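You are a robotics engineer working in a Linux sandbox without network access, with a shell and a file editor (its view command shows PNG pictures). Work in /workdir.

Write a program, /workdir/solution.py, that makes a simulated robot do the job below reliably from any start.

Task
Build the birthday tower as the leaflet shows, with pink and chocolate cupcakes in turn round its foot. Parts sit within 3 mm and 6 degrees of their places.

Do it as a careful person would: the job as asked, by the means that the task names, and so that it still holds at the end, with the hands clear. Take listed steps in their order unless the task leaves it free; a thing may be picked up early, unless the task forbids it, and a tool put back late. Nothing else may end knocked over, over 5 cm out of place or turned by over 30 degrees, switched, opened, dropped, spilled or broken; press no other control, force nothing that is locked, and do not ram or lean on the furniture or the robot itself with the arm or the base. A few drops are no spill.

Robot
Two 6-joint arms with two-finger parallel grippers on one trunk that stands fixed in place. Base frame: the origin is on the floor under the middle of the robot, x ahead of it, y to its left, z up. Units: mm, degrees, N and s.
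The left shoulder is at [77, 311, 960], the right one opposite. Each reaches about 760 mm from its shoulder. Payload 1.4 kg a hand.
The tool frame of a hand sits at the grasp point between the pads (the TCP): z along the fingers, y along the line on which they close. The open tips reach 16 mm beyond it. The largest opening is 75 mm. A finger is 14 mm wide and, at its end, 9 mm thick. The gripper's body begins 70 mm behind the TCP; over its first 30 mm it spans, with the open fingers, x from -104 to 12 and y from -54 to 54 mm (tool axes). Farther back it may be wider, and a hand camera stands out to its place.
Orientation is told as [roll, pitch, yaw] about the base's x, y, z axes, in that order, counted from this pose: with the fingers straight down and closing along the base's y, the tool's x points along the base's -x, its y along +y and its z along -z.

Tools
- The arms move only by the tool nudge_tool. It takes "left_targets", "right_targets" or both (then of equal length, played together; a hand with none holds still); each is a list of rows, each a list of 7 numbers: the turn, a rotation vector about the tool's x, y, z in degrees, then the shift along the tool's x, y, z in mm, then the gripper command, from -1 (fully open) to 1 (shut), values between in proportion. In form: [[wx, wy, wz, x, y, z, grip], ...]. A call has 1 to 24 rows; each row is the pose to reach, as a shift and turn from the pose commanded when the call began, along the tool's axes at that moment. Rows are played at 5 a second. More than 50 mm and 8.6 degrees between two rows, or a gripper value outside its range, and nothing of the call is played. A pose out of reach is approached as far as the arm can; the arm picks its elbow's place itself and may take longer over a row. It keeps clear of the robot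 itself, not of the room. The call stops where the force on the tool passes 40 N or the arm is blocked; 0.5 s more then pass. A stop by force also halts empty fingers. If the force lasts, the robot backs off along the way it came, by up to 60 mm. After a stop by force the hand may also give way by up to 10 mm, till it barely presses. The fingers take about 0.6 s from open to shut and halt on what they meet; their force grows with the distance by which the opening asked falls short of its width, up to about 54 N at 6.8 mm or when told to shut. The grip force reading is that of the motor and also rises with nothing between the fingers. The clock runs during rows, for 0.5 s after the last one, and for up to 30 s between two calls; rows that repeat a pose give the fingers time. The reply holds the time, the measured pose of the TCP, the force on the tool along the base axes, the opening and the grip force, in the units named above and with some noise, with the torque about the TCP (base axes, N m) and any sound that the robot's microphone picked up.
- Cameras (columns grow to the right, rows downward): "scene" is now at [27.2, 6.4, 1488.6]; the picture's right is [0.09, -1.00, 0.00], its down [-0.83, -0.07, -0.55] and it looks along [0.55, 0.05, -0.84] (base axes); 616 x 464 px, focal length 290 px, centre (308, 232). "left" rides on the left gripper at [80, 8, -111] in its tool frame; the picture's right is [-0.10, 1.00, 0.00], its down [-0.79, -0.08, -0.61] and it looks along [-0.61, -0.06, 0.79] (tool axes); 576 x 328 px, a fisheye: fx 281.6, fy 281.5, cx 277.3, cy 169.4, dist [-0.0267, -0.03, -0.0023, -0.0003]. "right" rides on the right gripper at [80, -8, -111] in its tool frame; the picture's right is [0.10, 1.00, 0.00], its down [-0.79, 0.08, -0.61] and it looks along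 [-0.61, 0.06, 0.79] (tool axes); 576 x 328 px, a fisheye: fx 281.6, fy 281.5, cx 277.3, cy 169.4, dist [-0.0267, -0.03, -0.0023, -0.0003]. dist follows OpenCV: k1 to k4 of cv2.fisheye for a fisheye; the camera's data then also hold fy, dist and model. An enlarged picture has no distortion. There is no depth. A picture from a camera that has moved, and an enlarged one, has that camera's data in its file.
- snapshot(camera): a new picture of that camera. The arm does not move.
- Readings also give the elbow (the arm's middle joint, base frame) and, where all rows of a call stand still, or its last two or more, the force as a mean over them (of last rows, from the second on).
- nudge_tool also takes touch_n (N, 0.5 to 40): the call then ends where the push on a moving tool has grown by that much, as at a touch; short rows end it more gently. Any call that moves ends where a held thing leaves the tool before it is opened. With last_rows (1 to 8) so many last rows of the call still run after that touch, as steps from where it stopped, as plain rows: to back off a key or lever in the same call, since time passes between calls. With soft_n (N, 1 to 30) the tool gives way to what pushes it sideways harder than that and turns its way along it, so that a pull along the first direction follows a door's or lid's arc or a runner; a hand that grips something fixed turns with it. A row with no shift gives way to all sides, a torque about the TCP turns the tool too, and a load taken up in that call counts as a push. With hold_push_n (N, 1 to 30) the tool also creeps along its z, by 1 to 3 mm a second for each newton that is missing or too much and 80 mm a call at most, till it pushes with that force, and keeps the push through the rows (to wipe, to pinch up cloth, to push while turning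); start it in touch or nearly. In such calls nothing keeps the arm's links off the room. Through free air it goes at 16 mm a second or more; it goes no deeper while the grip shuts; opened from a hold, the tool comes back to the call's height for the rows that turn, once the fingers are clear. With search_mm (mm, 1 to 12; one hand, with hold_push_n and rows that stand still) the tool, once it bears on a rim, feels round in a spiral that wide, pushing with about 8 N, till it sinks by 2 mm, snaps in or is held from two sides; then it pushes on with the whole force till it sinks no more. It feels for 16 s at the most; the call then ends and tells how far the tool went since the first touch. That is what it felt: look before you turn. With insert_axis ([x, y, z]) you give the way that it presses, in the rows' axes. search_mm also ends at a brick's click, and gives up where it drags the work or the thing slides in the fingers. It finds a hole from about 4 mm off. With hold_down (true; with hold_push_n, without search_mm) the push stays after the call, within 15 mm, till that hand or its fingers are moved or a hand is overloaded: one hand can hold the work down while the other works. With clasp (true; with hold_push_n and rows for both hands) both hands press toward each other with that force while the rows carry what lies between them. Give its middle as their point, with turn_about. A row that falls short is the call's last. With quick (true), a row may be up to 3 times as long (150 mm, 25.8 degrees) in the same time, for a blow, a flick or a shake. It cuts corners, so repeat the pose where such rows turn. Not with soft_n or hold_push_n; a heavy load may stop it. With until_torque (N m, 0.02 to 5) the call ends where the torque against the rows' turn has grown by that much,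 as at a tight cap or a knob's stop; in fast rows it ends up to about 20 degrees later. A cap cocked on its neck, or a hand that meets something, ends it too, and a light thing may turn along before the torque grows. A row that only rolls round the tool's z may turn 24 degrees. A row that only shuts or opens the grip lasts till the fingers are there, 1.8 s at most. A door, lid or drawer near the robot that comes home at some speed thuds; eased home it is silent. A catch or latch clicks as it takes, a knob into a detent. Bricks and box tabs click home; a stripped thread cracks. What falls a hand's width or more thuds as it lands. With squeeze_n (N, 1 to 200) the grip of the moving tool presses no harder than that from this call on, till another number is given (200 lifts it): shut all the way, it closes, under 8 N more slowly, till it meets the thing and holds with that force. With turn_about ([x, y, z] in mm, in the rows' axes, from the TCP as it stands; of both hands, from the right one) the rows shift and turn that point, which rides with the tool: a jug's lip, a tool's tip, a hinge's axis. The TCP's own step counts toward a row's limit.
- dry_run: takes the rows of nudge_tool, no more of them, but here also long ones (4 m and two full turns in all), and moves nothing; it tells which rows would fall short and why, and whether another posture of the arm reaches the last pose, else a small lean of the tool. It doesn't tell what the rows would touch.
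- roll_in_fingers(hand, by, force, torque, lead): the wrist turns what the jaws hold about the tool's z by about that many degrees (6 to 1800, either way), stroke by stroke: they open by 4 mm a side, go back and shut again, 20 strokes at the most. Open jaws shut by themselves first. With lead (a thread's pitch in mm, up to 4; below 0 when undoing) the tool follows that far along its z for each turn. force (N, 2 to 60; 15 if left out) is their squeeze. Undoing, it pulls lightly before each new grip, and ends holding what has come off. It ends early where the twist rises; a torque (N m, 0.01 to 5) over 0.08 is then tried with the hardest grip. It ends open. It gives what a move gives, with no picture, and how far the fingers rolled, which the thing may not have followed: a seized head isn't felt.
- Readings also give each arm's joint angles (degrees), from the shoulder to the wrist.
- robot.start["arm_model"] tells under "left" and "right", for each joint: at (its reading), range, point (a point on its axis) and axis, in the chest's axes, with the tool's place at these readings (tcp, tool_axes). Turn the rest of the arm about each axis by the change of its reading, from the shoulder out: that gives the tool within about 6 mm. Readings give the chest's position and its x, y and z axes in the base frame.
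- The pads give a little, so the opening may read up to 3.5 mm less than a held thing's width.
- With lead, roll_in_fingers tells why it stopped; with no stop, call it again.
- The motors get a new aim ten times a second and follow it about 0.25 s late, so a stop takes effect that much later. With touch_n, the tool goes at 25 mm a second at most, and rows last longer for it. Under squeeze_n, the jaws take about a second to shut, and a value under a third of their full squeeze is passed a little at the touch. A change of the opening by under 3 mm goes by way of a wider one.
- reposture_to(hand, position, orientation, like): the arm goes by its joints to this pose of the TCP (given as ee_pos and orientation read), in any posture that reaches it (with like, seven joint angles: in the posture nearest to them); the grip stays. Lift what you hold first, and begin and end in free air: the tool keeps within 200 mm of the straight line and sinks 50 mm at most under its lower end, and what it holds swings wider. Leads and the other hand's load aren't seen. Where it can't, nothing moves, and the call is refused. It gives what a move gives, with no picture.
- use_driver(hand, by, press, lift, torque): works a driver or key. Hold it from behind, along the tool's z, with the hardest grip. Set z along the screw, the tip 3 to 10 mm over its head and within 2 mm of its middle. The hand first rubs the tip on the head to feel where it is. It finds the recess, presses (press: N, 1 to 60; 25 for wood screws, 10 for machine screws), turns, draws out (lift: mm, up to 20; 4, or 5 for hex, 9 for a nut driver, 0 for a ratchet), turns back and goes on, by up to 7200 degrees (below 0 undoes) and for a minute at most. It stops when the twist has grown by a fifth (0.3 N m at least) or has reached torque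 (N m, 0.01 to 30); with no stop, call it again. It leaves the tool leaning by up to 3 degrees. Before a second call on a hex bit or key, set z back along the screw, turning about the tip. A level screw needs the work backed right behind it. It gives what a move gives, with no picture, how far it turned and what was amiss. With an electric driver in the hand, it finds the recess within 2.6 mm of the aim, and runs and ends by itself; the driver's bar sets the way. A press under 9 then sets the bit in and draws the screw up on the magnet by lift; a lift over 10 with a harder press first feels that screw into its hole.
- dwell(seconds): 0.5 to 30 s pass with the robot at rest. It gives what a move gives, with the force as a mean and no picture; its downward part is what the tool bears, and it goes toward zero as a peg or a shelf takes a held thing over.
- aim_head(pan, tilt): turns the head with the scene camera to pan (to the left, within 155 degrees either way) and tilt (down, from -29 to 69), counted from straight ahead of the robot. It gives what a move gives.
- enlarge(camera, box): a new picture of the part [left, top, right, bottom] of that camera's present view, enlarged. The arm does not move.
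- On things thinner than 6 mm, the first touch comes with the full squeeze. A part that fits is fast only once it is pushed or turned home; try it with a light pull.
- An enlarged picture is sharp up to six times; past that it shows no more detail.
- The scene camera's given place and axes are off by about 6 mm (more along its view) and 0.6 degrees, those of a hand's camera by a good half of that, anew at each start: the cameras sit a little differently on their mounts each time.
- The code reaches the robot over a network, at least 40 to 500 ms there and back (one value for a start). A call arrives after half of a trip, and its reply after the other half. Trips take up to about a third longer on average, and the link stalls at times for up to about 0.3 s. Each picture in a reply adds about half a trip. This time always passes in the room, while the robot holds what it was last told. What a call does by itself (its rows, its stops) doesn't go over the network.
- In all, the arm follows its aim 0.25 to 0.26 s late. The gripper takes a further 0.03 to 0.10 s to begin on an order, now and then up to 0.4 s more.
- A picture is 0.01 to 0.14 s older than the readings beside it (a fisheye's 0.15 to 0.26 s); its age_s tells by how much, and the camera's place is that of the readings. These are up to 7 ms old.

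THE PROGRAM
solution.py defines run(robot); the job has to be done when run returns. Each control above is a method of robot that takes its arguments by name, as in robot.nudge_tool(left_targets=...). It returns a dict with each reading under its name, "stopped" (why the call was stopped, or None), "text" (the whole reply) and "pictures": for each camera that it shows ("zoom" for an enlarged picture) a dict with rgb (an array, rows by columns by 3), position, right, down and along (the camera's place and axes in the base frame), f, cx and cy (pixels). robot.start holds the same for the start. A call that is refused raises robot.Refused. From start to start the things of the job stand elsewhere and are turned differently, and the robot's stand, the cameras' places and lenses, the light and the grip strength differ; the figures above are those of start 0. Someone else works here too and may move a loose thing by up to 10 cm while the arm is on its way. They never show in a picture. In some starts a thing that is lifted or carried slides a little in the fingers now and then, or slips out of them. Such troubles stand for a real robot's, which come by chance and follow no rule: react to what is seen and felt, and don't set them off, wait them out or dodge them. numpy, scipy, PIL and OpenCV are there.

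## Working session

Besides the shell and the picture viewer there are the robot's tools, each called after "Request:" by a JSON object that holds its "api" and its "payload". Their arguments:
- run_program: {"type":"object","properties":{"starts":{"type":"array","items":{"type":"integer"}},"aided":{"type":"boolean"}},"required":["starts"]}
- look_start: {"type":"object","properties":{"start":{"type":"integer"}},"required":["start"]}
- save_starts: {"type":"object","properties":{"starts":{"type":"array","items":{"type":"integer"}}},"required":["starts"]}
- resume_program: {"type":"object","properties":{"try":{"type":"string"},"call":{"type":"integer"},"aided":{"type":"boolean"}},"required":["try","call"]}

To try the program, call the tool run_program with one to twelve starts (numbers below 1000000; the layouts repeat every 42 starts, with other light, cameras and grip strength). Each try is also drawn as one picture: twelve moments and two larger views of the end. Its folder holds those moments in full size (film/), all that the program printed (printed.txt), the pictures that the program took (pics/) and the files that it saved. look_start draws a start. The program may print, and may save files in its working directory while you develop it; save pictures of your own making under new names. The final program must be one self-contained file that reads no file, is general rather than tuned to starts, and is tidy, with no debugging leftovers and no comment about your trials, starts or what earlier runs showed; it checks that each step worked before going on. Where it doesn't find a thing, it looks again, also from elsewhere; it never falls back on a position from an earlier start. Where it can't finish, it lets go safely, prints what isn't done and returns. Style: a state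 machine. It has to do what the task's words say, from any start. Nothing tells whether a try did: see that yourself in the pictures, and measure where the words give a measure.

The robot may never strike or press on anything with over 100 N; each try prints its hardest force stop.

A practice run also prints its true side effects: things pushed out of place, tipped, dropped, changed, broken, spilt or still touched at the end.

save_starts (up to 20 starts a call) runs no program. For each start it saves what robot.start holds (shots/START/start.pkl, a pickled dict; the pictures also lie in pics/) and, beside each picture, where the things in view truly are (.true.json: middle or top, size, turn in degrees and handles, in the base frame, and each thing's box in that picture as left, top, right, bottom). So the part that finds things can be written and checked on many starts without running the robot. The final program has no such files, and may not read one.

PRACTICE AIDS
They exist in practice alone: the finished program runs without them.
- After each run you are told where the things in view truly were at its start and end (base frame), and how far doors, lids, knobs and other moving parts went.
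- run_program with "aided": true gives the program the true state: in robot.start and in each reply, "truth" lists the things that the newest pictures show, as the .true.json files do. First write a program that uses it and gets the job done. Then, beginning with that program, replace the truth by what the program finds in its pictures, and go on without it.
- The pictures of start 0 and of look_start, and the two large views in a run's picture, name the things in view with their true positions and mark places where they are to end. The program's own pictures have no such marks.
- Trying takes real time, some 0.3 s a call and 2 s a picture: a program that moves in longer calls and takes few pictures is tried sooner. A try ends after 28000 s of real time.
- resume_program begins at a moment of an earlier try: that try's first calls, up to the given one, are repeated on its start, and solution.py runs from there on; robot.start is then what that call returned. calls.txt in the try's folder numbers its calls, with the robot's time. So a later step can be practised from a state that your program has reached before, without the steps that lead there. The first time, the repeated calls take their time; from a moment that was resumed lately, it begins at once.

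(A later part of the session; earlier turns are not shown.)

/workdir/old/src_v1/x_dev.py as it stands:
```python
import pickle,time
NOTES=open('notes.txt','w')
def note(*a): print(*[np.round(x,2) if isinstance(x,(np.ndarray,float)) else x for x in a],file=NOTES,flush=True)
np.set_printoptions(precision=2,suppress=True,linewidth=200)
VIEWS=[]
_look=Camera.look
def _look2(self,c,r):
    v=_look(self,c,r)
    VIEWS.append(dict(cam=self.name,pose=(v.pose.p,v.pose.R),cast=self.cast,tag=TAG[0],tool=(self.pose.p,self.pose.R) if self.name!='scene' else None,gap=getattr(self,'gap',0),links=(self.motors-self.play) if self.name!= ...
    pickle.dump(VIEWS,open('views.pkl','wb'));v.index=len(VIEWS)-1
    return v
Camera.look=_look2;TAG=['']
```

```bash
cd /workdir; cat src/b_view.py src/c_models.py
```

```text
# ---------------------------------------------------------------- pictures

def ramp(value, low, high):
    return np.clip((value - low) / (high - low), 0, 1)


def sample(image, pixels):
    flat = pixels.reshape(-1, 2).astype(np.float32)
    grid = np.resize(flat, (len(flat) // 1024 + 1, 1024, 2))
    values = cv2.remap(image, grid, None, cv2.INTER_LINEAR, borderMode=cv2.BORDER_REPLICATE)
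    return values.ravel()[:len(flat)].reshape(pixels.shape[:-1])


def camera_pose(picture):
    axes = np.array([picture['right'], picture['down'], picture['along']]).T
    return Pose(picture['position'], Rotation.from_matrix(axes).as_matrix())


def colour_cast(picture):
    """The mean tint of a wide picture, most of which shows grey furniture and floor."""
    pixels = cv2.blur(picture['rgb'].astype(np.float32), (5, 5))[::4, ::4].reshape(-1, 3)
    pixels = pixels[(pixels.min(1) > 50) & (pixels.max(1) < 240)]
    return np.median(pixels / pixels.mean(1, keepdims=True), 0)


def to_pixels(lens, points):
    flat = points[..., :2] / np.maximum(points[..., 2:], 1)
    if lens.get('model') == 'fisheye':
        reach = norm(flat, axis=-1, keepdims=True) + 1e-9
        angle = np.arctan(reach)
        flat = flat / reach * angle * np.polyval([*lens['dist'][::-1], 1], angle ** 2)
    return flat * lens['f'] + [lens['cx'] - 0.5, lens['cy'] - 0.5]


class View:
    """A picture from a known place, as maps of lightness, of tints and of the things' colours."""

    CONTRAST = {'light': 0.08, 'blue': 0.04, 'yellow': 0.05, 'rosy': 0.025}

    def __init__(self, picture, pose, cast):
        self.lens, self.pose = picture, pose
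        image = cv2.GaussianBlur(picture['rgb'].astype(np.float32), (0, 0), 0.8) / cast
        r, g, b = cv2.split(image)
        mean, red = (r + g + b) / 3, (r - g) / (r + g + 20)
        blue, yellow = (b - r) / (b + r + 20), (g - b) / (g + b + 20)
        rosy = (r + b - 2 * g) / (r + b + 2 * g + 40)
        self.tints = {'light': np.log(mean + 12), 'blue': blue, 'yellow': yellow, 'rosy': rosy}
        self.colours = {
            'any': np.ones_like(mean),
            'cool': ramp(blue, -0.03, 0.02),
            'blue': ramp(blue, 0.06, 0.14),
            'gold': ramp(yellow, 0.25, 0.38),
            'warm': ramp(-blue, 0.06, 0.12),
            'pink': ramp(rosy, 0.035, 0.07) * ramp(red, 0.05, 0.1) * ramp(yellow, 0.03, -0.01),
            'brown': ramp(red, 0.04, 0.09) * ramp(rosy, 0.0, 0.02) * ramp(yellow, -0.02, 0.02)
                     * ramp(yellow, 0.3, 0.2) * ramp(mean, 130, 95),
            'white': ramp(np.hypot(blue, rosy), 0.17, 0.1) * ramp(mean, 70, 110),
            'dark': ramp(mean, 130, 100) * ramp(abs(blue), 0.3, 0.2),
        }
        self.covered = np.zeros_like(mean)

    def project(self, points):
        return to_pixels(self.lens, (points - self.pose.p) @ self.pose.R)

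    def cover(self, points):
        """Marks the hull of these points as hiding whatever lies behind it."""
        hull = cv2.convexHull(np.clip(self.project(points), -4000, 4000).astype(np.int32))
        cv2.fillConvexPoly(self.covered, hull, 1.0)

    def shows(self, pixels):
        height, width = self.covered.shape
        inside = (pixels > 3).all(-1) & (pixels < [width - 4, height - 4]).all(-1)
        return inside & (sample(self.covered, pixels) < 0.5)

    def scale(self, point):
        """Pixels to a millimetre at this point."""
        return self.lens['f'] / max((point - self.pose.p) @ self.pose.R[:, 2], 60)


class Outline:
    """Points on a model's edges as one camera sees them.

    An edge's style is (tint, sign, colour, roughness): going inward the tint rises (+1), falls
    (-1) or does either (0), just inside lies that colour, and it strays by so many millimetres.
    """

    def __init__(self, view, model, pose):
        edges = model(pose.inv() @ view.pose.p)
        self.view = view
        self.points, along, inward = (np.concatenate([e[i] for e in edges]) for i in (1, 2, 3))
        self.styles = list(dict.fromkeys(e[0] for e in edges))
        self.style = np.repeat([self.styles.index(e[0]) for e in edges], [len(e[1]) for e in edges])
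        self.stray = np.maximum(np.array([s[3] for s in self.styles])[self.style] * view.scale(pose.p), 0.7)
        self.pixels = view.project(pose @ self.points)
        self.along = view.project(pose @ (self.points + 0.1 * along)) - self.pixels
        self.along /= norm(self.along, axis=1)[:, None] + 1e-9
        across = self.along[:, ::-1] * [-1, 1]
        inside = view.project(pose @ (self.points + 0.1 * inward)) - self.pixels
        self.normals = across * np.where((across * inside).sum(1) < 0, -1, 1)[:, None]

    def match(self, clouds, spread):
        """For each placement of its points, the share of the outline with an edge within `spread` px."""
        pixels = self.view.project(clouds)
        shown, met = self.view.shows(pixels), np.zeros(pixels.shape[:2])
        for index, (tint, sign, colour, _) in enumerate(self.styles):
            chosen = self.style == index
            offset = self.normals[chosen] * (spread + self.stray[chosen, None])
            inside, outside = pixels[:, chosen] + offset, pixels[:, chosen] - offset
            rise = (sample(self.view.tints[tint], inside) - sample(self.view.tints[tint], outside)) / View.CONTRAST[tint]
            met[:, chosen] = ramp(sign * rise if sign else abs(rise), 0.4, 1.5) * sample(self.view.colours[colour], inside)
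        return (met * shown).sum(1) / np.maximum(shown.sum(1), 0.3 * len(self.points))

    def trace(self, reach):
        """The pixel of the best edge within `reach` px of each point, and its weight."""
        steps = np.arange(-reach - 3, reach + 4.0)
        lines = self.pixels[:, None] + self.normals[:, None] * steps[:, None]
        rise, gate = np.zeros((2, len(lines), len(steps) - 2))
        for index, (tint, sign, colour, _) in enumerate(self.styles):
            chosen = self.style == index
            profile = sum(sample(self.view.tints[tint], lines[chosen] + side * self.along[chosen, None])
                          for side in (-1.2, 0, 1.2)) / (3 * View.CONTRAST[tint])
            slope = profile[:, 2:] - profile[:, :-2]
            rise[chosen] = sign * slope if sign else abs(slope)
            gate[chosen] = sample(self.view.colours[colour], lines[chosen, 2:] + 1.5 * self.normals[chosen, None])
        peaks = (rise[:, 1:-1] >= rise[:, 2:]) & (rise[:, 1:-1] > rise[:, :-2]) & (gate[:, 1:-1] > 0.3)
        score = peaks * np.sqrt(np.maximum(rise[:, 1:-1], 0)) * np.exp(-(steps[2:-2] / reach) ** 2 / 2)
        row, best = np.arange(len(lines)), score.argmax(1)
        before, top, after = (rise[row, best + k] for k in range(3))
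        offset = steps[best + 2] + np.clip((before - after) / 2 / np.minimum(before - 2 * top + after, -1e-9), -0.5, 0.5)
        weight = np.minimum(top, 1) * (top > 0.3) * (score[row, best] > 0) * self.view.shows(self.pixels)
        return self.pixels + self.normals * offset[:, None], weight


class Sighting:
    """A model's pose fitted to a view, held near `prior` by the spreads in `slack`.

    `share` tells how much of the visible outline lies on edges, `information` how firmly the
    picture alone fixes the pose.
    """

    def __init__(self, view, model, pose, slack, reaches=(8, 5, 3, 2), prior=None):
        prior = prior or pose
        stiffness = np.diag(np.asarray(slack, float) ** -2) if np.ndim(slack) == 1 else np.linalg.inv(slack)
        for reach in reaches:
            outline = Outline(view, model, pose)
            found, strength = outline.trace(max(reach, int(2 * outline.stray.max())))
            for narrowing in 0.7 ** np.arange(4):
                points = pose @ outline.points
                pixels = view.project(points)
                miss = ((found - pixels) * outline.normals).sum(1)
                slope = np.stack([((view.project(points + d) - pixels) * outline.normals).sum(1)
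                                  for d in np.eye(3) * 0.01], 1) / 0.01
                slope = np.c_[slope, np.radians(np.cross(points - pose.p, slope))]
                width = np.maximum(outline.stray, 0.45 * reach * narrowing)
                weight = strength * (0.7 / outline.stray) / (1 + (miss / width) ** 2) ** 2
                self.information = slope.T @ (slope * weight[:, None])
                pull = slope.T @ (weight * miss) + stiffness @ pose.step_to(prior)
                pose = pose.moved(np.linalg.solve(self.information + stiffness, pull))
        self.pose, self.outline, self.miss = pose, outline, miss
        self.met = (abs(miss) < 1.9 * outline.stray) & (strength > 0)
        self.share = self.met.sum() / max(view.shows(outline.pixels).sum(), 0.2 * len(miss))


def grid(reach, step):
    """Level shifts that fill a disc."""
    ticks = np.arange(-(reach // step), reach // step + 1) * step
    shifts = np.stack([*np.meshgrid(ticks, ticks), np.zeros((len(ticks),) * 2)], -1).reshape(-1, 3)
    return shifts[norm(shifts, axis=1) <= reach]


def sweep(view, model, guess, reach, step, turns=(0,), count=3, plane=np.eye(3)):
    """The poses near a guess, shifted by up to `reach` and turned in a plane, at which the outline matches best."""
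    shifts, ranked = grid(reach, step) @ plane.T, []
    for turn in turns:
        pose = guess.moved(np.r_[0, 0, 0, plane[:, 2] * turn])
        outline = Outline(view, model, pose)
        scores = outline.match(pose @ outline.points + shifts[:, None], 0.5 * step * view.scale(guess.p) + 0.8)
        for _ in range(count):
            best = scores.argmax()
            ranked.append((scores[best], pose + shifts[best]))
            scores[norm(shifts - shifts[best], axis=1) < 2.5 * step] = 0
    return [pose for _, pose in sorted(ranked, key=lambda entry: -entry[0])[:count]]


# ---------------------------------------------------------------- the things

TABLE = 740.0
DECK = 762.0            # top of the stand, and of the rack
STAND_RADIUS = 127.2
RINGS = 98.0 * radial(np.arange(8) * 45)        # odd ones are in line with the pegs
PEGS = 45.25 * radial(45 + np.arange(4) * 90)
PEG_HEIGHT = 16.0
PILLAR_HEIGHT = 95.0
PLATE_RADIUS, PLATE_THICKNESS = 75.3, 4.0
RISER = 785.0           # where the cake's plate rests at first
ROSETTES = 28.4 * radial(45 + np.arange(4) * 90)
ROSETTE_HEIGHT = 66.5
ORIGIN = np.zeros(3)


def arc(style, centre, radius, height, angles):
    """A level circle's edge at the given bearings; inward is toward its middle."""
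    out = radial(angles).reshape(-1, 3)
    return style, centre + out * radius + UP * height, np.cross(UP, out), -out


def flanks(style, eye, centre, lower, upper, count):
    """Both side edges of a cone that runs between two (radius, height) pairs."""
    (r0, z0), (r1, z1) = lower, upper
    sight = eye - centre
    facing = (r0 + (r1 - r0) * (sight[2] - z0) / (z1 - z0)) / max(norm(sight[:2]), 1)
    out = radial(bearing(sight) + np.degrees(np.arccos(np.clip(facing, -1, 1))) * np.repeat([-1, 1], count))
    share = np.tile((np.arange(count) + 0.5) / count, 2)[:, None]
    along = out * (r1 - r0) + UP * (z1 - z0)
    return style, centre + out * r0 + UP * z0 + along * share, along / norm(along[0]), -out


def facing(eye, half, count):
    """Bearings on the side of a circle that is turned to the eye."""
    return bearing(eye) + np.linspace(-half, half, count)


def band(style, eye, radius, height, inward, count, half=55):
    """The near side of a level circle, as an edge whose inward is up (+1) or down (-1)."""
    _, points, along, _ = arc(style, ORIGIN, radius, height, facing(eye, half, count))
    return style, points, along, np.tile(UP * inward, (count, 1))


def silhouette(style, eye, profile, angles):
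    """The outline of a rounded solid given by (radius, height) circles; angle 0 is its top."""
    radii, heights = np.array(profile, float).T
    side, a = np.cross(UP, radial(bearing(eye))), np.radians(angles)[:, None]
    points = UP * heights.mean() + 0 * a
    for _ in range(2):
        sight = (eye - points) / norm(eye - points, axis=1)[:, None]
        top = np.cross(sight, side)
        out = top * np.cos(a) + np.cross(top, sight) * np.sin(a)
        best = (norm(out[:, :2], axis=1)[:, None] * radii + out[:, 2:] * heights).argmax(1)
        points = radial(bearing(out)) * radii[best, None] + UP * heights[best, None]
    return style, points, np.cross(out, sight), -out


def stand_model(eye):
    lit = 'light', 1, 'cool', 0
    angles = np.arange(0, 360, 3.0)
    toward = radial(angles) @ eye
    edges = [arc(('blue', 1, 'blue', 0), ORIGIN, STAND_RADIUS, -0.3, angles[toward < 118]),
             arc(('blue', 1, 'blue', 0), ORIGIN, STAND_RADIUS, -2.3, angles[toward > 132])]
    angles = np.arange(0, 360, 10.0)
    for ring in RINGS:
        toward = radial(angles) @ (eye - ring)
        edges += [arc(lit, ring, 24.0, 5.2, angles[toward - 23 > 0.3 * eye[2]]),
                  arc(lit, ring, 19.3, 0.0, angles[18 - toward > 0.3 * eye[2]])]
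    for peg in PEGS:
        edges += [flanks(('light', -1, 'cool', 0), eye, peg, (4.3, 1), (4.3, 11.5), 7),
                  arc(lit, peg, 2.35, PEG_HEIGHT, bearing(eye - peg) + np.linspace(-80, 80, 7))]
    return edges


def pillar_model(eye):
    side = 'yellow', 1, 'any', 0.4
    edges = [flanks(side, eye, ORIGIN, (9, 14), (9, 82), 14),
             flanks(side, eye, ORIGIN, (10.4, 0.5), (10.4, 6), 2),
             flanks(side, eye, ORIGIN, (10.4, 89), (10.4, 94), 2)]
    for height, outward in ((0, -1), (PILLAR_HEIGHT, 1)):
        if (eye[2] - height) * outward > 0.15 * norm(eye):
            edges += [arc(('light', 0, 'any', 0.2), ORIGIN, 10.45, height, facing(eye, 165, 18)),
                      arc(('light', -1, 'any', 0.2), ORIGIN, 6.0, height, facing(eye, 120, 9))]
        else:
            edges.append(band(('yellow', 1, 'warm', 0.25), eye, 10.45, height, -outward, 12))
    return edges


def candle_model(eye):
    stripe, holder = ('blue', 1, 'blue', 0.15), ('yellow', -1, 'white', 0.25)
    heights = 8.4 + 7.18 * np.arange(8)
    edges = [flanks(('blue', 1, 'cool', 0.2), eye, ORIGIN, (4, low), (4, low + 5.5), 3) for low in heights[::2]]
    edges += [band(stripe, eye, 4, heights[k], (-1) ** k, 5) for k in range(7)]
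    return edges + [flanks(holder, eye, ORIGIN, (7, 2), (7, 8), 3), band(('light', 0, 'any', 0.25), eye, 6.1, 0, 1, 5)]


def wrapper(style, eye, count):
    return [flanks(style, eye, ORIGIN, (17.9, 1), (22.8, 21.5), count), band(style, eye, 17.3, 0, 1, 2 * count)]


def pink_model(eye):
    return wrapper(('blue', 0, 'any', 0.6), eye, 4) + [
        band(('blue', -1, 'warm', 0.35), eye, 22.9, 23.1, 1, 26, 95),
        silhouette(('rosy', 1, 'pink', 1.3), eye, [(18.4, 33.3), (17, 40.8), (9.8, 48.7)], np.arange(0, 360, 13.0))]


def chocolate_model(eye):
    return wrapper(('light', -1, 'dark', 0.45), eye, 6) + [
        band(('light', 1, 'dark', 0.5), eye, 22.8, 24.0, 1, 8),
        silhouette(('light', -1, 'dark', 1.0), eye, [(22.9, 23.5), (20.8, 28.7), (16.5, 41), (8.2, 49.6)],
                   np.arange(-100, 101, 8.0))]


def cake_model(eye):
    rim, angles = ('light', 0, 'white', 0.3), np.arange(0, 360, 5.0)
    toward = radial(angles) @ eye
    edges = [band(rim, eye, PLATE_RADIUS, 0, 1, 24, 60),
             flanks(('yellow', 1, 'any', 0.3), eye, ORIGIN, (50, 16), (50, 38), 8),
             silhouette(('light', -1, 'dark', 0.6), eye, [(52.7, 55), (50, 60.5)], np.arange(-85, 86, 6.0))]
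    if eye[2] < 80:
        return edges + [band(rim, eye, PLATE_RADIUS, PLATE_THICKNESS, -1, 24, 60)] + [
            flanks(('light', 0, 'any', 0.3), eye, peg, (4.3, -1), (4.3, -7), 4) for peg in PEGS]
    edges += [arc(rim, ORIGIN, PLATE_RADIUS, PLATE_THICKNESS, angles[abs(toward) < 0.3 * norm(eye[:2])]),
              band(('rosy', 1, 'pink', 0.8), eye, 56.3, 5.5, 1, 16, 75)]
    for rosette in ROSETTES:
        edges += [arc(('rosy', 1, 'pink', 0.6), rosette, 10.1, 63.5, np.arange(0, 360, 24)),
                  arc(('light', -1, 'any', 0.4), rosette, 3.6, ROSETTE_HEIGHT, np.arange(0, 360, 40))]
    return edges


def gripped(model, held, squash):
    """A part's model in the frame of the tool that holds it, narrowed by the squeeze of the fingers."""
    scale = np.array([1, squash, 1])
    return lambda eye: [(style, (held @ points) * scale, along @ held.R.T, inward @ held.R.T)
                        for style, points, along, inward in model(held.inv() @ (eye / scale))]


def sunk(model):
    """A model without the edge of its foot, which a ring hides."""
    return lambda eye: [edge for edge in model(eye) if edge[1][:, 2].max() > 0]


def fingers_model(gap):
    """The outline of both fingertips in the tool's frame, as the hand's camera sees it."""
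    def model(_):
        edges, share = [], np.linspace(0.1, 0.9, 8)[:, None]
        for side in (-1, 1):
            corners = FINGERTIP * [1, side, 1] + [0, side * gap / 2, 0]
            for start, end in zip(corners, corners[1:]):
                points = start + share * (end - start)
                along = np.tile((end - start) / norm(end - start), (len(share), 1))
                edges.append((('light', -1, 'dark', 0), points, along, corners.mean(0) - points))
        return edges
    return model


FINGERTIP = np.array([[-11.0, -0.4, 3.7], [-2.0, -0.2, 14.7], [5.0, 0.3, 16.7], [5.0, 3.7, 16.7], [5.0, 6.5, 0.7]])
FINGER_HULL = np.array([[7, -1, 18], [7, 6, 18], [-7, -1, 18], [7, 35, -48], [-95, -1, -48], [7, -1, -70]])


@dataclass(eq=False)
class Kind:
    """A sort of part, round about its z axis, with its origin where it bears on its seat."""
    name: str
    hand: str
    model: object
    bodies: list            # (radius, bottom, top) of the cylinders that enclose it
    colour: str
    marks: np.ndarray       # points that show its colour
    rest: float             # the height at which it stands at first
    seats: np.ndarray       # its places on the stand, or on the cake
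    plunge: float           # how far it sinks into a seat
    waist: float            # the height at which it is gripped
    width: float
    squeeze: float
    pitch: float = 0.0      # the lean of the hand that suits it best
    soft: bool = False

    def grips(self, gap):
        return -(13 if self.soft else 3.5) < gap - self.width < 3

    @property
    def radius(self):
        return max(body[0] for body in self.bodies)

    @property
    def middle(self):
        return UP * self.bodies[-1][2] / 2

    def hull(self, pose):
        return pose @ np.concatenate([radius * radial(np.arange(0, 360, 30)) + UP * height
                                      for radius, *ends in self.bodies for height in ends])


ICING = np.r_[9 * radial(np.arange(0, 360, 60)) + UP * 39, [UP * 45]]
PILLAR = Kind('pillar', 'right', pillar_model, [(10.5, 0, PILLAR_HEIGHT)], 'gold', np.outer(np.arange(6, 70, 9), UP),
              rest=DECK, seats=PEGS, plunge=PEG_HEIGHT, waist=66, width=18, squeeze=30, pitch=30)
PINK = Kind('pink cupcake', 'left', pink_model, [(19, 0, 9), (23, 9, 31), (18, 31, 43), (11, 43, 51)], 'pink', ICING,
            rest=TABLE + 4, seats=RINGS[::2], plunge=5.2, waist=22, width=45.3, squeeze=4, pitch=25, soft=True)
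CHOCOLATE = replace(PINK, name='chocolate cupcake', model=chocolate_model, colour='brown',
                    marks=np.r_[ICING, ICING - UP * 15], seats=RINGS[1::2])
CAKE = Kind('cake', 'right', cake_model, [(50, -11, 0), (PLATE_RADIUS, 0, 4), (57, 4, 11), (53, 11, 62), (39, 62, 67)],
            'brown', 45 * radial(np.arange(0, 360, 30)) + UP * 60,
            rest=RISER, seats=UP[None] * PILLAR_HEIGHT, plunge=11, waist=2, width=PLATE_THICKNESS, squeeze=200)
CANDLE = Kind('candle', 'right', candle_model, [(2, -17, 0), (7, 0, 9), (4, 9, 66)], 'blue', np.outer(np.arange(6, 56, 3.6), UP),
              rest=DECK, seats=ROSETTES + UP * ROSETTE_HEIGHT, plunge=17, waist=40, width=8, squeeze=20, pitch=32)
STEPS = [PILLAR, PINK, CHOCOLATE, CAKE, CANDLE]
```

```bash
cd /workdir; cat src/d_robot.py src/e_find.py
```

```text
# ---------------------------------------------------------------- cameras and arms

class Setback(Exception):
    """A step didn't work as planned; it may be tried again."""


class Gauge:
    """A Kalman filter over the errors of the joints, shoulders and camera mounts, and the stand's place."""

    JOINTS = {'left': slice(0, 6), 'right': slice(18, 24)}
    SHOULDERS = {'left': slice(6, 12), 'right': slice(24, 30)}
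    MOUNTS = {'left': slice(12, 18), 'right': slice(30, 36), 'scene': slice(36, 42)}
    STAND = slice(42, 45)
    JOINT_SCATTER = 0.08

    def __init__(self):
        arm = [1.5, 1.5, 1.5, 3, 3, 3] + [5, 4, 3, 0.4, 0.7, 0.01] + [2.2, 2.2, 6, 0.3, 0.3, 0.3]
        self.spread = np.diag(np.square(arm + arm + [5, 5, 9, 0.6, 0.6, 0.6] + [100, 100, 45]))
        self.state = np.zeros(len(self.spread))

    def stand(self, state=None):
        x, y, yaw = (self.state if state is None else state)[self.STAND]
        return upright(x, y, DECK, yaw)

    def shift_stand(self, pose, doubt):
        self.state[self.STAND] = [*pose.p[:2], pose.yaw]
        self.spread[self.STAND, self.STAND] += np.eye(3) * doubt ** 2

    def learn(self, misfit, information, joints=None):
        """Takes in one sighting; misfit(state) is the step from the expected pose to the seen one."""
        state = self.state
        for _ in range(3):
            miss = misfit(state)
            slope = np.array([miss - misfit(state + d) for d in np.eye(len(state)) * 1e-3]).T / 1e-3
            noise = np.linalg.inv(information + np.eye(6) * 1e-4) + np.diag([0.2] * 3 + [0.05] * 3) ** 2
            if joints:
                noise += slope[:, joints] @ slope[:, joints].T * self.JOINT_SCATTER ** 2
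            gain = self.spread @ slope.T @ np.linalg.inv(slope @ self.spread @ slope.T + noise)
            state = self.state + gain @ (miss + slope @ (state - self.state))
        self.state, self.spread = state, self.spread - gain @ slope @ self.spread
        if joints:
            self.spread[joints, joints] += np.eye(6) * 0.02 ** 2


class Camera:
    NARROWEST = 110     # pixels that an enlarged picture spans at the least

    def __init__(self, robot, gauge, name, picture):
        self.robot, self.gauge, self.name = robot, gauge, name
        self.lens, self.cast = picture, colour_cast(picture)
        self.mount = camera_pose(picture)

    def eye(self, state=None):
        errors = (self.gauge.state if state is None else state)[Gauge.MOUNTS[self.name]]
        return self.mount @ Pose().moved(errors)

    def look(self, centres, radius):
        """An enlarged view of the balls of this radius round the given points."""
        points = np.reshape(centres, (-1, 1, 3)) + radius * np.r_[np.eye(3), -np.eye(3)]
        pixels = to_pixels(self.lens, self.eye().inv() @ points.reshape(-1, 3))
        frame = np.array(self.lens['rgb'].shape[1::-1])
        low, high = np.clip([pixels.min(0), pixels.max(0)], 0, frame)
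        size = np.minimum(np.clip((high - low).max(), self.NARROWEST, 420), frame)
        corner = np.clip((low + high - size) / 2, 0, frame - size)
        reply = self.robot.enlarge(camera=self.name, box=[int(v) for v in (*corner, *(corner + size))])
        return View(reply['pictures']['zoom'], self.eye(), self.cast)

    def panorama(self):
        """The whole table in one sharp view, stitched from enlargements of evened brightness."""
        tile = np.array(self.lens['rgb'].shape[1::-1]) // 4
        corner = (to_pixels(self.lens, self.eye().inv() @ [480, -30, TABLE + 30]) - tile * [1.5, 1]).astype(int)
        boxes = [np.r_[corner + tile * [i, j], corner + tile * [i + 1, j + 1]] for j in range(2) for i in range(3)]
        pictures = [self.robot.enlarge(camera=self.name, box=box.tolist())['pictures']['zoom'] for box in boxes]
        tiles = [picture['rgb'] + 1.0 for picture in pictures]
        for k in (0, 2, 3, 4, 5):
            seam = tiles[k - 3][-1] / tiles[k][0] if k > 2 else tiles[1][:, -(k > 0)] / tiles[k][:, -(k == 0)]
            tiles[k] *= np.median(seam)
        rgb = np.vstack([np.hstack(tiles[:3]), np.hstack(tiles[3:])])
        return View({**pictures[0], 'rgb': rgb}, self.eye(), self.cast)

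    def learn_stand(self, sighting):
        seen = sighting.outline.view.pose.inv() @ sighting.pose
        self.gauge.learn(lambda state: self.gauge.stand(state).step_to(self.eye(state) @ seen),
                         sighting.information, Gauge.JOINTS.get(self.name))


class Arm(Camera):
    """An arm with its camera. Poses are true ones: joint errors and friction are made up for."""

    FRICTION = np.array([0.24, 0.72, 0.62, 0.5, 0.45, 0.33])    # degrees that a moving joint trails
    BACKLASH = np.array([0.13, 0.05, 0.05, 0.07, 0.03, 0.07])
    GIVE = np.degrees(1e-3 / np.array([80.0, 80, 80, 10, 10, 10]))    # degrees per N mm
    OPENING = 75.0
    NARROWEST = 300

    def __init__(self, robot, gauge, name):
        super().__init__(robot, gauge, name, robot.start['pictures'][name])
        self.kinematics = Kinematics(robot.start['arm_model'][name], np.array(robot.start['chest position']))
        self.base = self.kinematics.base
        self.motors, self.play, self.sag = None, np.zeros(6), np.zeros(6)
        self.grip, self.load, self.calibrated = -1.0, None, False
        self.read(robot.start)
        self.command = self.reading
        self.mount = self.reading.inv() @ self.mount

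    def read(self, reply):
        turn = Rotation.from_euler('xyz', reply[self.name + '_orientation'], degrees=True).as_matrix()
        self.reading = Pose(reply[self.name + '_ee_pos'], turn @ FINGERS_DOWN)
        self.gap = reply[self.name + '_finger_gap']
        motors = self.kinematics.joints(self.reading)
        if self.motors is not None:
            self.play = np.clip(self.play + motors - self.motors, -self.BACKLASH, self.BACKLASH)
        self.motors = motors

    def joints(self, state=None):
        return self.motors - self.play + (self.gauge.state if state is None else state)[Gauge.JOINTS[self.name]]

    def shoulder(self, state=None):
        """The slight displacement of the whole arm."""
        errors = (self.gauge.state if state is None else state)[Gauge.SHOULDERS[self.name]]
        return Pose(self.base).moved(errors) @ Pose(-self.base)

    def solve(self, p, R):
        back = self.shoulder().inv()
        return self.kinematics.solve(back @ p, back.R @ R)

    @property
    def pose(self):
        return self.shoulder() @ self.kinematics.tool(self.joints())

    def eye(self, state=None):
        return self.shoulder(state) @ self.kinematics.tool(self.joints(state)) @ super().eye(state)

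    def look(self, centres, radius):
        view = super().look(centres, radius)
        for side in (-1, 1):
            view.cover(self.pose @ ((FINGER_HULL + [0, self.gap / 2, 0]) * [1, side, 1]))
        return view

    def learn_fingers(self):
        """Finds where the camera sits from the open fingertips; False if they don't stand out."""
        model, tool = fingers_model(self.gap), self.pose
        view = super().look(tool @ [[0, -40, 10], [0, 40, 10]], 18)
        outline = Outline(view, model, tool)
        shifts = (grid(9, 1) + UP * np.arange(-18, 19, 3)[:, None, None]).reshape(-1, 3) @ view.pose.R.T
        guess = tool + shifts[outline.match(tool @ outline.points + shifts[:, None], 3).argmax()]
        sighting = Sighting(view, model, guess, [5, 5, 9, 0.3, 0.3, 0.3], (6, 4, 3), tool)
        if sighting.share < 0.6:
            return False
        seen = view.pose.inv() @ sighting.pose
        self.gauge.learn(lambda state: tool.step_to(tool @ Camera.eye(self, state) @ seen), sighting.information)
        return True

    def droop(self, joints):
        """How far the joints give under the carried load, which is (weight, place in the tool)."""
        if self.load is None:
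            return np.zeros(6)
        tool, points, axes = self.kinematics.chain(joints)
        return self.GIVE * (np.cross(axes, tool @ self.load[1] - points) @ UP) * -self.load[0]

    def send(self, aims):
        """Plays a list of commanded joint angles, in rows short enough for the robot."""
        poses, last = [], self.command
        for aim in aims:
            step = last.step_to(self.kinematics.tool(aim))
            count = int(max(norm(step[:3]) / 48, norm(step[3:]) / 8.3)) + 1
            poses += [last.moved(step * (k + 1) / count) for k in range(count)]
            last = poses[-1]
        for first in range(0, len(poses), 24):
            batch = poses[first:first + 24]
            moves = [self.command.inv() @ pose for pose in batch]
            rows = [[*map(float, rotvec(m.R)), *map(float, m.p), float(self.grip)] for m in moves]
            self.command = batch[-1]
            trouble = self.play_rows(rows)
            if trouble:
                raise Setback(f'the {self.name} arm was held up: {trouble}')

    def play_rows(self, rows, **options):
        """Returns what kept the arm from following the rows, if anything did."""
        reply = self.robot.nudge_tool(**{self.name + '_targets': rows}, **options)
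        self.read(reply)
        miss = self.reading.step_to(self.command)
        trouble = reply['stopped'] or (norm(miss[:3]) > 45 or norm(miss[3:]) > 12) and 'out of reach'
        if trouble:
            self.command, self.sag = self.reading, np.zeros(6)
        return trouble

    def follow(self, path, free=True):
        """Runs through true joint angles, leading each joint by its friction the way it moves."""
        start = self.joints()
        anchor, way, aims = start.copy(), np.zeros(6), []
        for index, joints in enumerate(path):
            ahead = path[min(index + 1, len(path) - 1)]
            moving = abs(ahead - anchor) > 0.06
            way[moving], anchor[moving] = np.sign(ahead - anchor)[moving], ahead[moving]
            lead = self.sag + self.droop(joints)
            if not index:
                aims.append(self.motors + lead + 0.8 * self.FRICTION * way)
            travel = joints - start - self.play + (self.BACKLASH + self.FRICTION) * way
            aims.append(self.motors + lead + travel * abs(way))
        self.send(aims)
        if free:
            self.sag += 0.5 * abs(way) * (aims[-1] - self.motors - lead - self.FRICTION * way)

    def move(self, *goals, speed=180.0, free=True):
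        """Goes through these poses in straight, eased moves."""
        path, start = [], self.pose
        for goal in goals:
            step = start.step_to(goal)
            seconds = max(norm(step[:3]) / speed, norm(step[3:]) / 28)
            if seconds > 0.004 or goal is goals[-1]:
                ticks = np.linspace(0, 1, int(5 * seconds) + 3)[1:]
                joints, room = self.solve(*between(start, goal, ticks ** 2 * (3 - 2 * ticks)))
                if room.min() < -8:
                    raise Setback(f'the {self.name} arm cannot reach there')
                path, start = path + list(joints), goal
        self.follow(path, free)

    def settle(self, goal, point=ORIGIN, tolerance=0.8, tries=7):
        """Brings a point of the tool to its goal, moving the few joints that do it most surely."""
        goal, weights = self.shoulder().inv() @ goal, np.array([1, 1, 0.6, 0.8, 0.8, 0.4])
        for _ in range(tries):
            tool, points, axes = self.kinematics.chain(self.joints())
            miss = weights * np.r_[goal @ point - tool @ point, tool.step_to(goal)[3:]]
            if norm(miss[:3]) < tolerance and norm(miss[3:]) < 0.9:
                return
            slope = weights[:, None] * np.c_[np.radians(np.cross(axes, tool @ point - points)), axes].T
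            options = []
            for subset in range(1, 64):
                used = slope * (subset >> np.arange(6) & 1)
                turn = np.linalg.lstsq(used, miss, rcond=None)[0]
                cost = ((miss - used @ turn) ** 2).sum() + ((0.1 * used) ** 2).sum() + 0.05 * turn @ turn
                options.append((cost, turn))
            turn = min(options, key=lambda option: option[0])[1]
            count = int(abs(turn).max() / 0.5) + 2
            self.follow(self.joints() + turn * np.arange(1, count + 1)[:, None] / count)

    def set_gap(self, gap, squeeze=200):
        self.grip = 1 - 2 * gap / self.OPENING
        self.play_rows([[0] * 6 + [self.grip]] * 2, squeeze_n=squeeze)

    def relax(self):
        """Stops pushing on whatever the hand bears against."""
        self.send([self.motors + self.sag + self.droop(self.joints())])

    def rehome(self, pose):
        """Goes to a pose in free air by an absolute command, from which later rows are counted."""
        joints = self.kinematics.joints(pose)
        angles = Rotation.from_matrix(pose.R @ FINGERS_DOWN).as_euler('xyz', degrees=True)
        self.read(self.robot.reposture_to(hand=self.name, position=pose.p.tolist(), orientation=angles.tolist(),
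                                          like=np.insert(joints, 2, 0).tolist()))
        self.command, self.sag = pose, np.zeros(6)


# ---------------------------------------------------------------- finding things

STANDING = [8, 8, 1.0, 0.2, 0.2, 10]        # slack of a thing that stands on a known level
WORKSPACE = grid(640, 4) + [500, -30, 0]
WORKSPACE = WORKSPACE[abs(WORKSPACE[:, 0] - 500) < 290]


def peaks(places, scores, least, apart, count=12):
    """Indices of the best places that lie some way from each other."""
    scores, chosen = scores.copy(), []
    while len(chosen) < count and (scores > least).any():
        chosen.append(scores.argmax())
        scores[norm(places - places[chosen[-1]], axis=1) < apart] = 0
    return chosen


def colour_share(view, colour, places, marks):
    pixels = view.project(places[:, None] + marks)
    return (sample(view.colours[colour], pixels) * view.shows(pixels)).mean(1)


def best_sighting(view, model, guesses, slack, reaches=(8, 5, 3, 2)):
    return max((Sighting(view, model, guess, slack, reaches) for guess in guesses), key=lambda s: s.share)


def spot(view, kind, places):
    """Sightings of the parts of a kind that stand upright near any of these places, best first."""
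    found, turns = [], range(0, 90, 9) if kind is CAKE else (0,)
    scores = colour_share(view, kind.colour, places, kind.marks)
    places, scores = places[scores > 0.2], scores[scores > 0.2]
    scores -= colour_share(view, kind.colour, places, kind.middle + (1.5 * kind.radius + 8) * radial(np.arange(0, 360, 30)))
    for index in peaks(places, scores, 0.15, max(kind.radius, 12)):
        guesses = sweep(view, kind.model, Pose(places[index]), 9 + 0.25 * kind.radius, 2, turns, 2)
        found.append(best_sighting(view, kind.model, guesses, STANDING))
    kept = []
    for sighting in sorted(found, key=lambda s: -s.share):
        if sighting.share > 0.5 and all(norm(sighting.pose.p - s.pose.p) > max(1.8 * kind.radius, 18) for s in kept):
            kept.append(sighting)
    return kept


def spot_stand(view):
    """The stand anywhere on the table, or None."""
    places, ring = WORKSPACE + UP * DECK, radial(np.arange(0, 360, 15))
    scores = colour_share(view, 'blue', places, 122 * ring) - colour_share(view, 'blue', places, 140 * ring)
    guesses = [guess for index in peaks(places, scores, 0.3, 100, 2) for yaw in (0, 45)
               for guess in sweep(view, stand_model, upright(*places[index], yaw), 8, 2, range(0, 45, 3), 1)]
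    sighting = guesses and best_sighting(view, stand_model, guesses, [20, 20, 10, 0.7, 0.7, 10], (8, 6, 4, 3, 2))
    return sighting if sighting and sighting.share > 0.5 else None
```

```bash
cd /workdir; cat src/f_space.py; cat src/x_dev.py src/x_skip.py; cat devlib.py ed.py
```

```text
# ---------------------------------------------------------------- room to move

# The hand as balls (x, y, z, radius) in the tool's frame; a finger's y is counted from its pad.
FINGER_BALLS = np.array([[x, r, z, r] for x, z, r in [
    (4.5, 13.5, 3), (-1, 13.5, 3), (4, 6, 3.7), (-6, 6, 3.5), (3, -2, 4.3), (-6, -2, 4.3), (-16, -2, 3.5),
    (1, -12, 6), (-12, -12, 6), (-25, -14, 5), (-1, -24, 8.5), (-18, -26, 8.5), (-36, -28, 7), (-5, -40, 12.5),
    (-30, -42, 12.5), (-55, -48, 12.5), (-5, -56, 12.5), (-30, -56, 12.5), (-82, -56, 12.5)]])
BODY_BALLS = np.array([[x, y, -74, 12] for x in (-92, -69, -46, -23, 0) for y in (-28, 0, 28)] + [
    [-44, 0, -104, 29], [-44, 0, -132, 29], [-44, 0, -166, 33], [-88, 0, -98, 18],
    [88, 0, -122, 23], [58, 0, -120, 12], [30, 0, -120, 12]], float)


def hand_balls(gap):
    finger = FINGER_BALLS + [0, gap / 2, 0, 0]
    return np.r_[finger, finger * [1, -1, 1, 1], BODY_BALLS]


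def block(centre, radius, bottom, top, half=(0, 0), yaw=0.0):
    """An upright obstacle: a rectangle of the given half sides, widened all round by `radius`."""
    return [*centre[:2], *radial(yaw)[:2], *half, radius, bottom, top]


def clearance(balls, blocks):
    """The least distance from each set of balls to any block."""
    least = np.full(balls.shape[:-2], 999.0)
    for x, y, c, s, length, width, radius, bottom, top in blocks:
        dx, dy = balls[..., 0] - x, balls[..., 1] - y
        aside = np.hypot(np.maximum(abs(c * dx + s * dy) - length, 0),
                         np.maximum(abs(c * dy - s * dx) - width, 0)) - radius
        above = np.maximum(balls[..., 2] - top, bottom - balls[..., 2])
        apart = np.hypot(np.maximum(aside, 0), np.maximum(above, 0)) + np.minimum(np.maximum(aside, above), 0)
        least = np.minimum(least, (apart - balls[..., 3]).min(-1))
    return least


def assess(arm, p, R, balls, blocks):
    """For arrays of tool poses: the millimetres to the nearest obstacle and the degrees to a limit."""
    joints, room = arm.solve(p, R)
    centres = np.concatenate([p[..., None, :] + balls[:, :3] @ R.swapaxes(-1, -2),
                              arm.kinematics.wrist_points(joints, p, R)], -2)
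    radii = np.broadcast_to(np.r_[balls[:, 3], 38, 40][:, None], (*centres.shape[:-1], 1))
    return clearance(np.concatenate([centres, radii], -1), blocks), room


def merit(arm, stations, gap, blocks):
    """How comfortable the worst pose in each row of stations is; below zero it won't do."""
    p, R = np.array([[s.p for s in row] for row in stations]), np.array([[s.R for s in row] for row in stations])
    worth = arm.solve(p, R)[1].min(1) - 3
    reached = worth > 0
    clear = assess(arm, p[reached], R[reached], hand_balls(gap), blocks)[0].min(1)
    worth[reached] = np.minimum(worth[reached], clear - 2)
    return np.minimum(worth, 8)


def hiddenness(eyes, points, blocks):
    """For each eye, the share of the points that something hides from it."""
    lines = points[:, None] + (eyes[:, None, None] - points[:, None]) * np.linspace(0.1, 0.8, 12)[:, None]
    return (clearance(np.concatenate([lines, np.full((*lines.shape[:-1], 1), 5.0)], -1), blocks) < 0).mean(1)


def route(arm, goal, balls, blocks):
    """The shortest clear way to a pose, by way of up to two raised or drawn-in poses."""
    start = arm.pose
    ends = np.array([start.p, goal.p])
    slack = assess(arm, ends, np.array([start.R, goal.R]), balls, blocks)[0] - 1.5
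    least_room = min(3, arm.solve(start.p, start.R)[1] - 1)
    known = {}

    def is_clear(first, second):
        if (first, second) not in known:
            p, R = between(first, second, np.linspace(0, 1, int(norm(second.p - first.p) / 12) + 6))
            needed = np.minimum((slack + 0.25 * norm(p[:, None] - ends, axis=2)).min(1), 20)
            joints, room = arm.solve(p, R)
            known[first, second] = (room.min() > least_room and abs(np.diff(joints, axis=0)).max() < 45
                                    and (assess(arm, p, R, balls, blocks)[0] > needed).all())
        return known[first, second]

    def vias(pose):
        inward = radial(bearing(arm.base - pose.p))
        return [pose + (UP * rise + inward * pull) for rise in (0, 30, 60, 100, 150, 200) for pull in (0, 50, 110)]

    def length(way):
        return sum(norm(b.p - a.p) for a, b in zip(way, way[1:]))

    for way in sorted(([start, a, b, goal] for a, b in product(vias(start), vias(goal))), key=length):
        if is_clear(*way[:2]) and is_clear(*way[2:]) and is_clear(*way[1:3]):
            return way[1:]
    raise Setback(f'the {arm.name} arm finds no clear way')


# ---------------------------------------------------------------- what stands on the table

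@dataclass(eq=False)
class Part:
    kind: Kind
    pose: Pose              # in the base frame while it is loose, in the stand's once it is seated
    seat: int = None

    def balls(self, held):
        """Balls that fill it, in the frame of the tool that holds it."""
        balls = []
        for radius, bottom, top in self.kind.bodies:
            size = min(radius, max((top - bottom) / 2, 4))
            ring = (radius - size) * radial(np.arange(0, 360, 360 if radius == size else 20))
            for height in np.linspace(bottom + size, top - size, int((top - bottom) / size / 2) + 1):
                balls += [[*point, size] for point in held @ (ring + UP * height)]
        return np.array(balls)


class Layout:
    """The parts, the stand and the things round them, as last seen."""

    def __init__(self, gauge):
        self.gauge, self.parts = gauge, []
        self.fixtures, self.front, self.back = {}, None, None

    def loose(self, kind):
        return [part for part in self.parts if part.kind is kind and part.seat is None]

    def seated(self, *kinds):
        return [part for part in self.parts if part.kind in kinds and part.seat is not None]

    def vacant(self, kind):
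        return sorted(set(range(len(kind.seats))) - {part.seat for part in self.seated(kind)})

    def pose(self, part):
        return part.pose if part.seat is None else self.gauge.stand() @ part.pose

    def support(self, kind):
        return self.pose(self.seated(CAKE)[0]) if kind is CANDLE else self.gauge.stand()

    def blocks(self, *without):
        stand = self.gauge.stand()
        blocks = [block(ORIGIN, 2000, 0, TABLE), block(stand.p, STAND_RADIUS, TABLE, DECK)]
        blocks += [block(peg, 4.3, DECK, DECK + PEG_HEIGHT) for peg in stand @ PEGS[self.vacant(PILLAR)]]
        blocks += [entry for entries in self.fixtures.values() for entry in entries]
        for part in self.parts:
            pose = self.pose(part)
            if part not in without:
                blocks += [block(pose.p, radius, pose.p[2] + low, pose.p[2] + high) for radius, low, high in part.kind.bodies]
        return blocks

    def hide(self, view, *without):
        for part in self.parts:
            if part not in without:
                view.cover(part.kind.hull(self.pose(part)))
        return view

    def note_fixtures(self, view):
        """Places the rack, the tray and the riser under their parts, and marks what else is near."""
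        pillars, candles, cakes, cupcakes = (np.array([part.pose.p for kind in kinds for part in self.loose(kind)])
                                             for kinds in ([PILLAR], [CANDLE], [CAKE], [PINK, CHOCOLATE]))
        rack = upright(*(pillars.mean(0) + candles.mean(0)) / 2, bearing(pillars.mean(0) - candles.mean(0)))
        tray = upright(*cupcakes.mean(0), bearing(np.linalg.svd(cupcakes - cupcakes.mean(0))[2][0]))
        self.front = min(candles[:, 0].min(), cupcakes[:, 0].min()) - 25
        cells = grid(360, 14) + [*cakes[0, :2], TABLE + 5]
        cells = cells[(cells[:, 1] < cakes[0, 1] - 90) & (cells[:, 0] > self.front + 25)]
        view.cover(rack @ np.array(list(product((-55, 55), (-110, 110), (-22, 0)))))
        pixels = self.hide(view).project(cells)
        light, tint = (sample(cv2.blur(image, (5, 5)), pixels) for image in (
            view.tints['light'], np.hypot(view.tints['blue'], 1.5 * view.tints['rosy'])))
        cluttered = view.shows(pixels) & ((tint > 0.11) | (light < np.median(light) - 0.8))
        self.fixtures = {
            'rack': [block(rack.p, 0, TABLE, DECK, (45, 100), rack.yaw)]
                    + [block(peg, 4.5, DECK, DECK + PEG_HEIGHT) for peg in pillars],
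            'tray': [block(tray.p, 0, TABLE, TABLE + 5, (162, 90), tray.yaw)],
            'riser': [block(cakes[0], 36, TABLE, RISER), block(cakes[0], 50, TABLE, TABLE + 4)],
            'leaflet': [block([max(self.gauge.stand().p[0], cakes[0, 0] - 70) + 220, 0], 0, TABLE, 1000, (50, 150))],
            'clutter': [block(cell, 10, TABLE, TABLE + 160) for cell in cells[cluttered]]}

    def berth(self):
        """Where the stand is best within reach of both arms, on the table and clear of the rest."""
        here = self.gauge.stand().p * [1, 1, 0]
        places = here + grid(160, 10)
        places = places[places[:, 0] >= min(self.front + 110, here[0])]
        others = self.fixtures['rack'] + self.fixtures['tray'] + self.fixtures['riser'] + [
            block(part.pose.p, part.kind.radius, 0, 0) for part in self.parts if part.seat is None]
        way = here + (places - here)[:, None] * np.linspace(0, 1, 6)[:, None]
        balls = np.concatenate([way, np.full((*way.shape[:2], 1), STAND_RADIUS)], -1)
        clear = clearance(balls[:, :, None], [[*entry[:7], -1, 1] for entry in others])
        cost = norm(places - [440, 0, 0], axis=1) + 4 * np.maximum(28 - clear[:, -1], 0)
        cost += 1000 * (clear.min(1) < min(clear[0, 0] - 2, 15))
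        return places[cost.argmin()] + UP * DECK




# ---- development hooks
import pickle,time,traceback,io,os
NOTES=open('notes.txt','w');CALLS=[0,0.];T0=time.time();RESUME=None
def note(*a): print(CALLS[0],'%.0f'%CALLS[1],*[np.round(x,2) if isinstance(x,(np.ndarray,float)) else x for x in a],file=NOTES,flush=True)
np.set_printoptions(precision=2,suppress=True,linewidth=220,legacy='1.25')
VIEWS=[];JOB=[None];STATES={}
def freeze(o,memo):
    if isinstance(o,Kind):return ('kind',o.name)
    if isinstance(o,_Spy):return ('robot',)
    if callable(o) and hasattr(o,'__self__'):return ('state',o.__name__)
    if isinstance(o,dict):return ('dict',[(freeze(k,memo),freeze(v,memo)) for k,v in o.items()]) if 'rgb' not in o else ('lens',{**o,'rgb':o['rgb'].shape})
    if isinstance(o,(list,tuple,set)):return (type(o).__name__,[freeze(v,memo) for v in o])
    if type(o).__name__ in globals() and isinstance(globals()[type(o).__name__],type) and hasattr(o,'__dict__'):
        if id(o) in memo:return ('ref',id(o))
        memo[id(o)]=o;return ('obj',type(o).__name__,id(o),{k:freeze(v,memo) for k,v in o.__dict__.items()})
    return ('raw',o.copy() if isinstance(o,np.ndarray) else o)
def thaw(t,memo,robot):
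    k=t[0]
    if k=='kind':return next(x for x in (PILLAR,PINK,CHOCOLATE,CAKE,CANDLE) if x.name==t[1])
    if k=='robot':return robot
    if k=='state':return getattr(memo['job'],t[1])
    if k=='dict':return {thaw(a,memo,robot):thaw(b,memo,robot) for a,b in t[1]}
    if k=='lens':return {**t[1],'rgb':np.zeros(t[1]['rgb'],'u1')}
    if k in('list','tuple','set'):return {'list':list,'tuple':tuple,'set':set}[k](thaw(v,memo,robot) for v in t[1])
    if k=='ref':return memo[t[1]]
    if k=='obj':
        o=memo[t[2]]=object.__new__(globals()[t[1]]);memo.setdefault('job',o)
        for a,v in t[3].items():setattr(o,a,thaw(v,memo,robot))
        return o
    return t[1].copy() if isinstance(t[1],np.ndarray) else t[1]
def restore(run,call,robot=None,index=0):
    name,t=pickle.load(open(f'/workdir/runs/{run}/states.pkl','rb'))[call][index];j=thaw(t,{},robot);return j,name
def mark(job,state):
    note('STATE',state.__name__);STATES.setdefault(CALLS[0],[]).append((state.__name__,freeze(job,{})))
def dump():
    pickle.dump(STATES,open('states.pkl','wb'));pickle.dump(VIEWS,open('views.pkl','wb'))
def _keep(self,v,tag):
    j=JOB[0]
    VIEWS.append(dict(cam=self.name,call=CALLS[0],pose=(v.pose.p,v.pose.R),cast=self.cast,tag=tag,lens={**v.lens,'rgb':cv2.imencode('.png' if tag!='pano' else '.jpg',np.clip(v.lens['rgb'],0,255).astype('u1'))[1]},job=freeze(j,{})))
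    return v
_look=Camera.look;_pano=Camera.panorama
Camera.look=lambda self,*a,**k:_keep(self,_look(self,*a,**k),'')
Camera.panorama=lambda self,*a,**k:_keep(self,_pano(self,*a,**k),'pano')
class _Spy:
    def __init__(s,r):s.r=r;s.start=r.start;s.Refused=r.Refused
    def __getattr__(s,n):
        f=getattr(s.r,n)
        def g(**k):
            r=f(**k);CALLS[0]+=1;CALLS[1]=r.get('time',CALLS[1]);s.last=r
            for line in r.get('text','').split('\n'):
                if line and not line.startswith(('time','left_','right_','chest ','head pan','left joints allow','right joints allow','taken')) and 'times; it has' not in line:note('TEXT',line[:300])
            if r.get('stopped'):note('STOPPED',r['stopped'])
            return r
        return g
_settle=Arm.settle
def _settle2(self,goal,point=ORIGIN,*a,**k):
    n=CALLS[0];e=goal@point-self.pose@point;_settle(self,goal,point,*a,**k);note('  settle',CALLS[0]-n,e,goal@point-self.pose@point,self.pose.step_to(goal)[3:])
Arm.settle=_settle2
def run(robot):
    spy=_Spy(robot);first=None
    if RESUME:
        JOB[0],name=restore(RESUME[0],RESUME[1],spy,*RESUME[2:]);CALLS[0]=RESUME[1];first=getattr(JOB[0],name)
        if 'patch' in globals():patch(JOB[0])
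        for arm in JOB[0].arms.values():
            if arm.name+'_ee_pos' in robot.start:arm.read(robot.start)
    else:JOB[0]=Job(spy)
    try:
        if 'experiment' in globals():experiment(JOB[0])
        else:JOB[0].run(first)
    except Exception:note(traceback.format_exc());raise
    finally:dump()
    note('real',time.time()-T0,'cpu',time.process_time())
STEPS[:]=[PILLAR,PINK,CHOCOLATE,CAKE,CANDLE]
_choose=Job.choose
def choose(self):
    if not self.layout.vacant(CHOCOLATE):return self.finish
    return _choose(self)
Job.choose=choose
import pickle,glob,sys,time,os
for _f in sorted(glob.glob('/workdir/src/[a-k]_*.py')): exec(compile(open(_f).read(),_f,'exec'))
from dev import *
from mont import mont
np.set_printoptions(precision=2,suppress=True,linewidth=200)
def start(s): return pickle.load(open(f'/workdir/shots/{s}/start.pkl','rb'))
def tool_read(r,side): return Pose(r[side+'_ee_pos'],Rotation.from_euler('xyz',r[side+'_orientation'],degrees=True).as_matrix()@FINGERS_DOWN)
def draw(view,sights,k=1,rgb=None,rad=1.2):
    im=cv2.resize(view.lens['rgb'] if rgb is None else rgb,None,fx=k,fy=k,interpolation=cv2.INTER_CUBIC)
    for s in sights:
        u=view.project(s.pose@s.outline.points)
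        for p,m,o in zip(u,s.met,view.shows(u)):
            if o: cv2.circle(im,tuple(int(x) for x in (p*k+(k-1)/2)*16),int(16*rad),(0,255,0) if m else (255,0,0),-1,cv2.LINE_AA,4)
    return im
def crop(im,view,pts,k=1,pad=25):
    u=view.project(np.array(pts))*k;a=np.maximum(u.min(0)-pad,0).astype(int);b=(u.max(0)+pad).astype(int)
    return im[a[1]:b[1],a[0]:b[0]]
_d=open('/workdir/src/x_dev.py').read()
exec(_d[_d.index('def freeze'):_d.index('def mark')]);exec(_d[_d.index('class _Spy'):_d.index('_settle=')])
def note(*a): print(*[np.round(x,2) if isinstance(x,(np.ndarray,float)) else x for x in a])
def views(run): return {v['call']:v for v in pickle.load(open(f'/workdir/runs/{run}/views.pkl','rb'))}
def mkview(d,fingers=True):
    j=thaw(d['job'],{},None)
    v=View({**d['lens'],'rgb':cv2.imdecode(d['lens']['rgb'],1)},Pose(*d['pose']),d['cast'])
    if d['cam']!='scene' and fingers:
        a=j.arms[d['cam']]
        for side in (-1,1):v.cover(a.pose@((FINGER_HULL+[0,a.gap/2,0])*[1,side,1]))
    return v,j
PANOS=[0,4,6,11,12,15,17,18,5,8,9,2]
def pano(s):
    d=pickle.load(open(f'/workdir/runs/011_start{s}/pano.pkl','rb'));im=d['pic']['rgb']+1.;tiles=[im[j*464:j*464+464,i*616:i*616+616] for j in range(2) for i in range(3)]
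    for k in (0,2,3,4,5):tiles[k]*=np.median(tiles[k-3][-1]/tiles[k][0] if k>2 else tiles[1][:,-(k>0)]/tiles[k][:,-(k==0)])
    d['pic']['rgb']=np.clip(im,0,255).astype('u1');return View(d['pic'],camera_pose(d['pic']),d['cast']),d['t0']
def pano2(s):
    f=f'/workdir/tmp/pose{s}.pkl';v,T=pano(s)
    if not os.path.exists(f):
        S=spot_stand(v);t=T[0];tp=upright(*t['centre'][:2],DECK,S.pose.yaw-wrap(S.pose.yaw-t['yaw'],90))
        P=tp@S.pose.inv()@v.pose;pickle.dump((P.p,P.R),open(f,'wb'))
    v.pose=Pose(*pickle.load(open(f,'rb')));return v,T
def ed(f,*pairs):
    p='/workdir/src/'+f;s=open(p).read()
    for a,b in zip(pairs[::2],pairs[1::2]):
        assert s.count(a)==1,(f,s.count(a),a)
        s=s.replace(a,b)
    open(p,'w').write(s)
def between(f,a,b,new):
    p='/workdir/src/'+f;s=open(p).read();i=s.index(a);j=s.index(b,i+1) if b else len(s)
    open(p,'w').write(s[:i]+new+s[j:])
```

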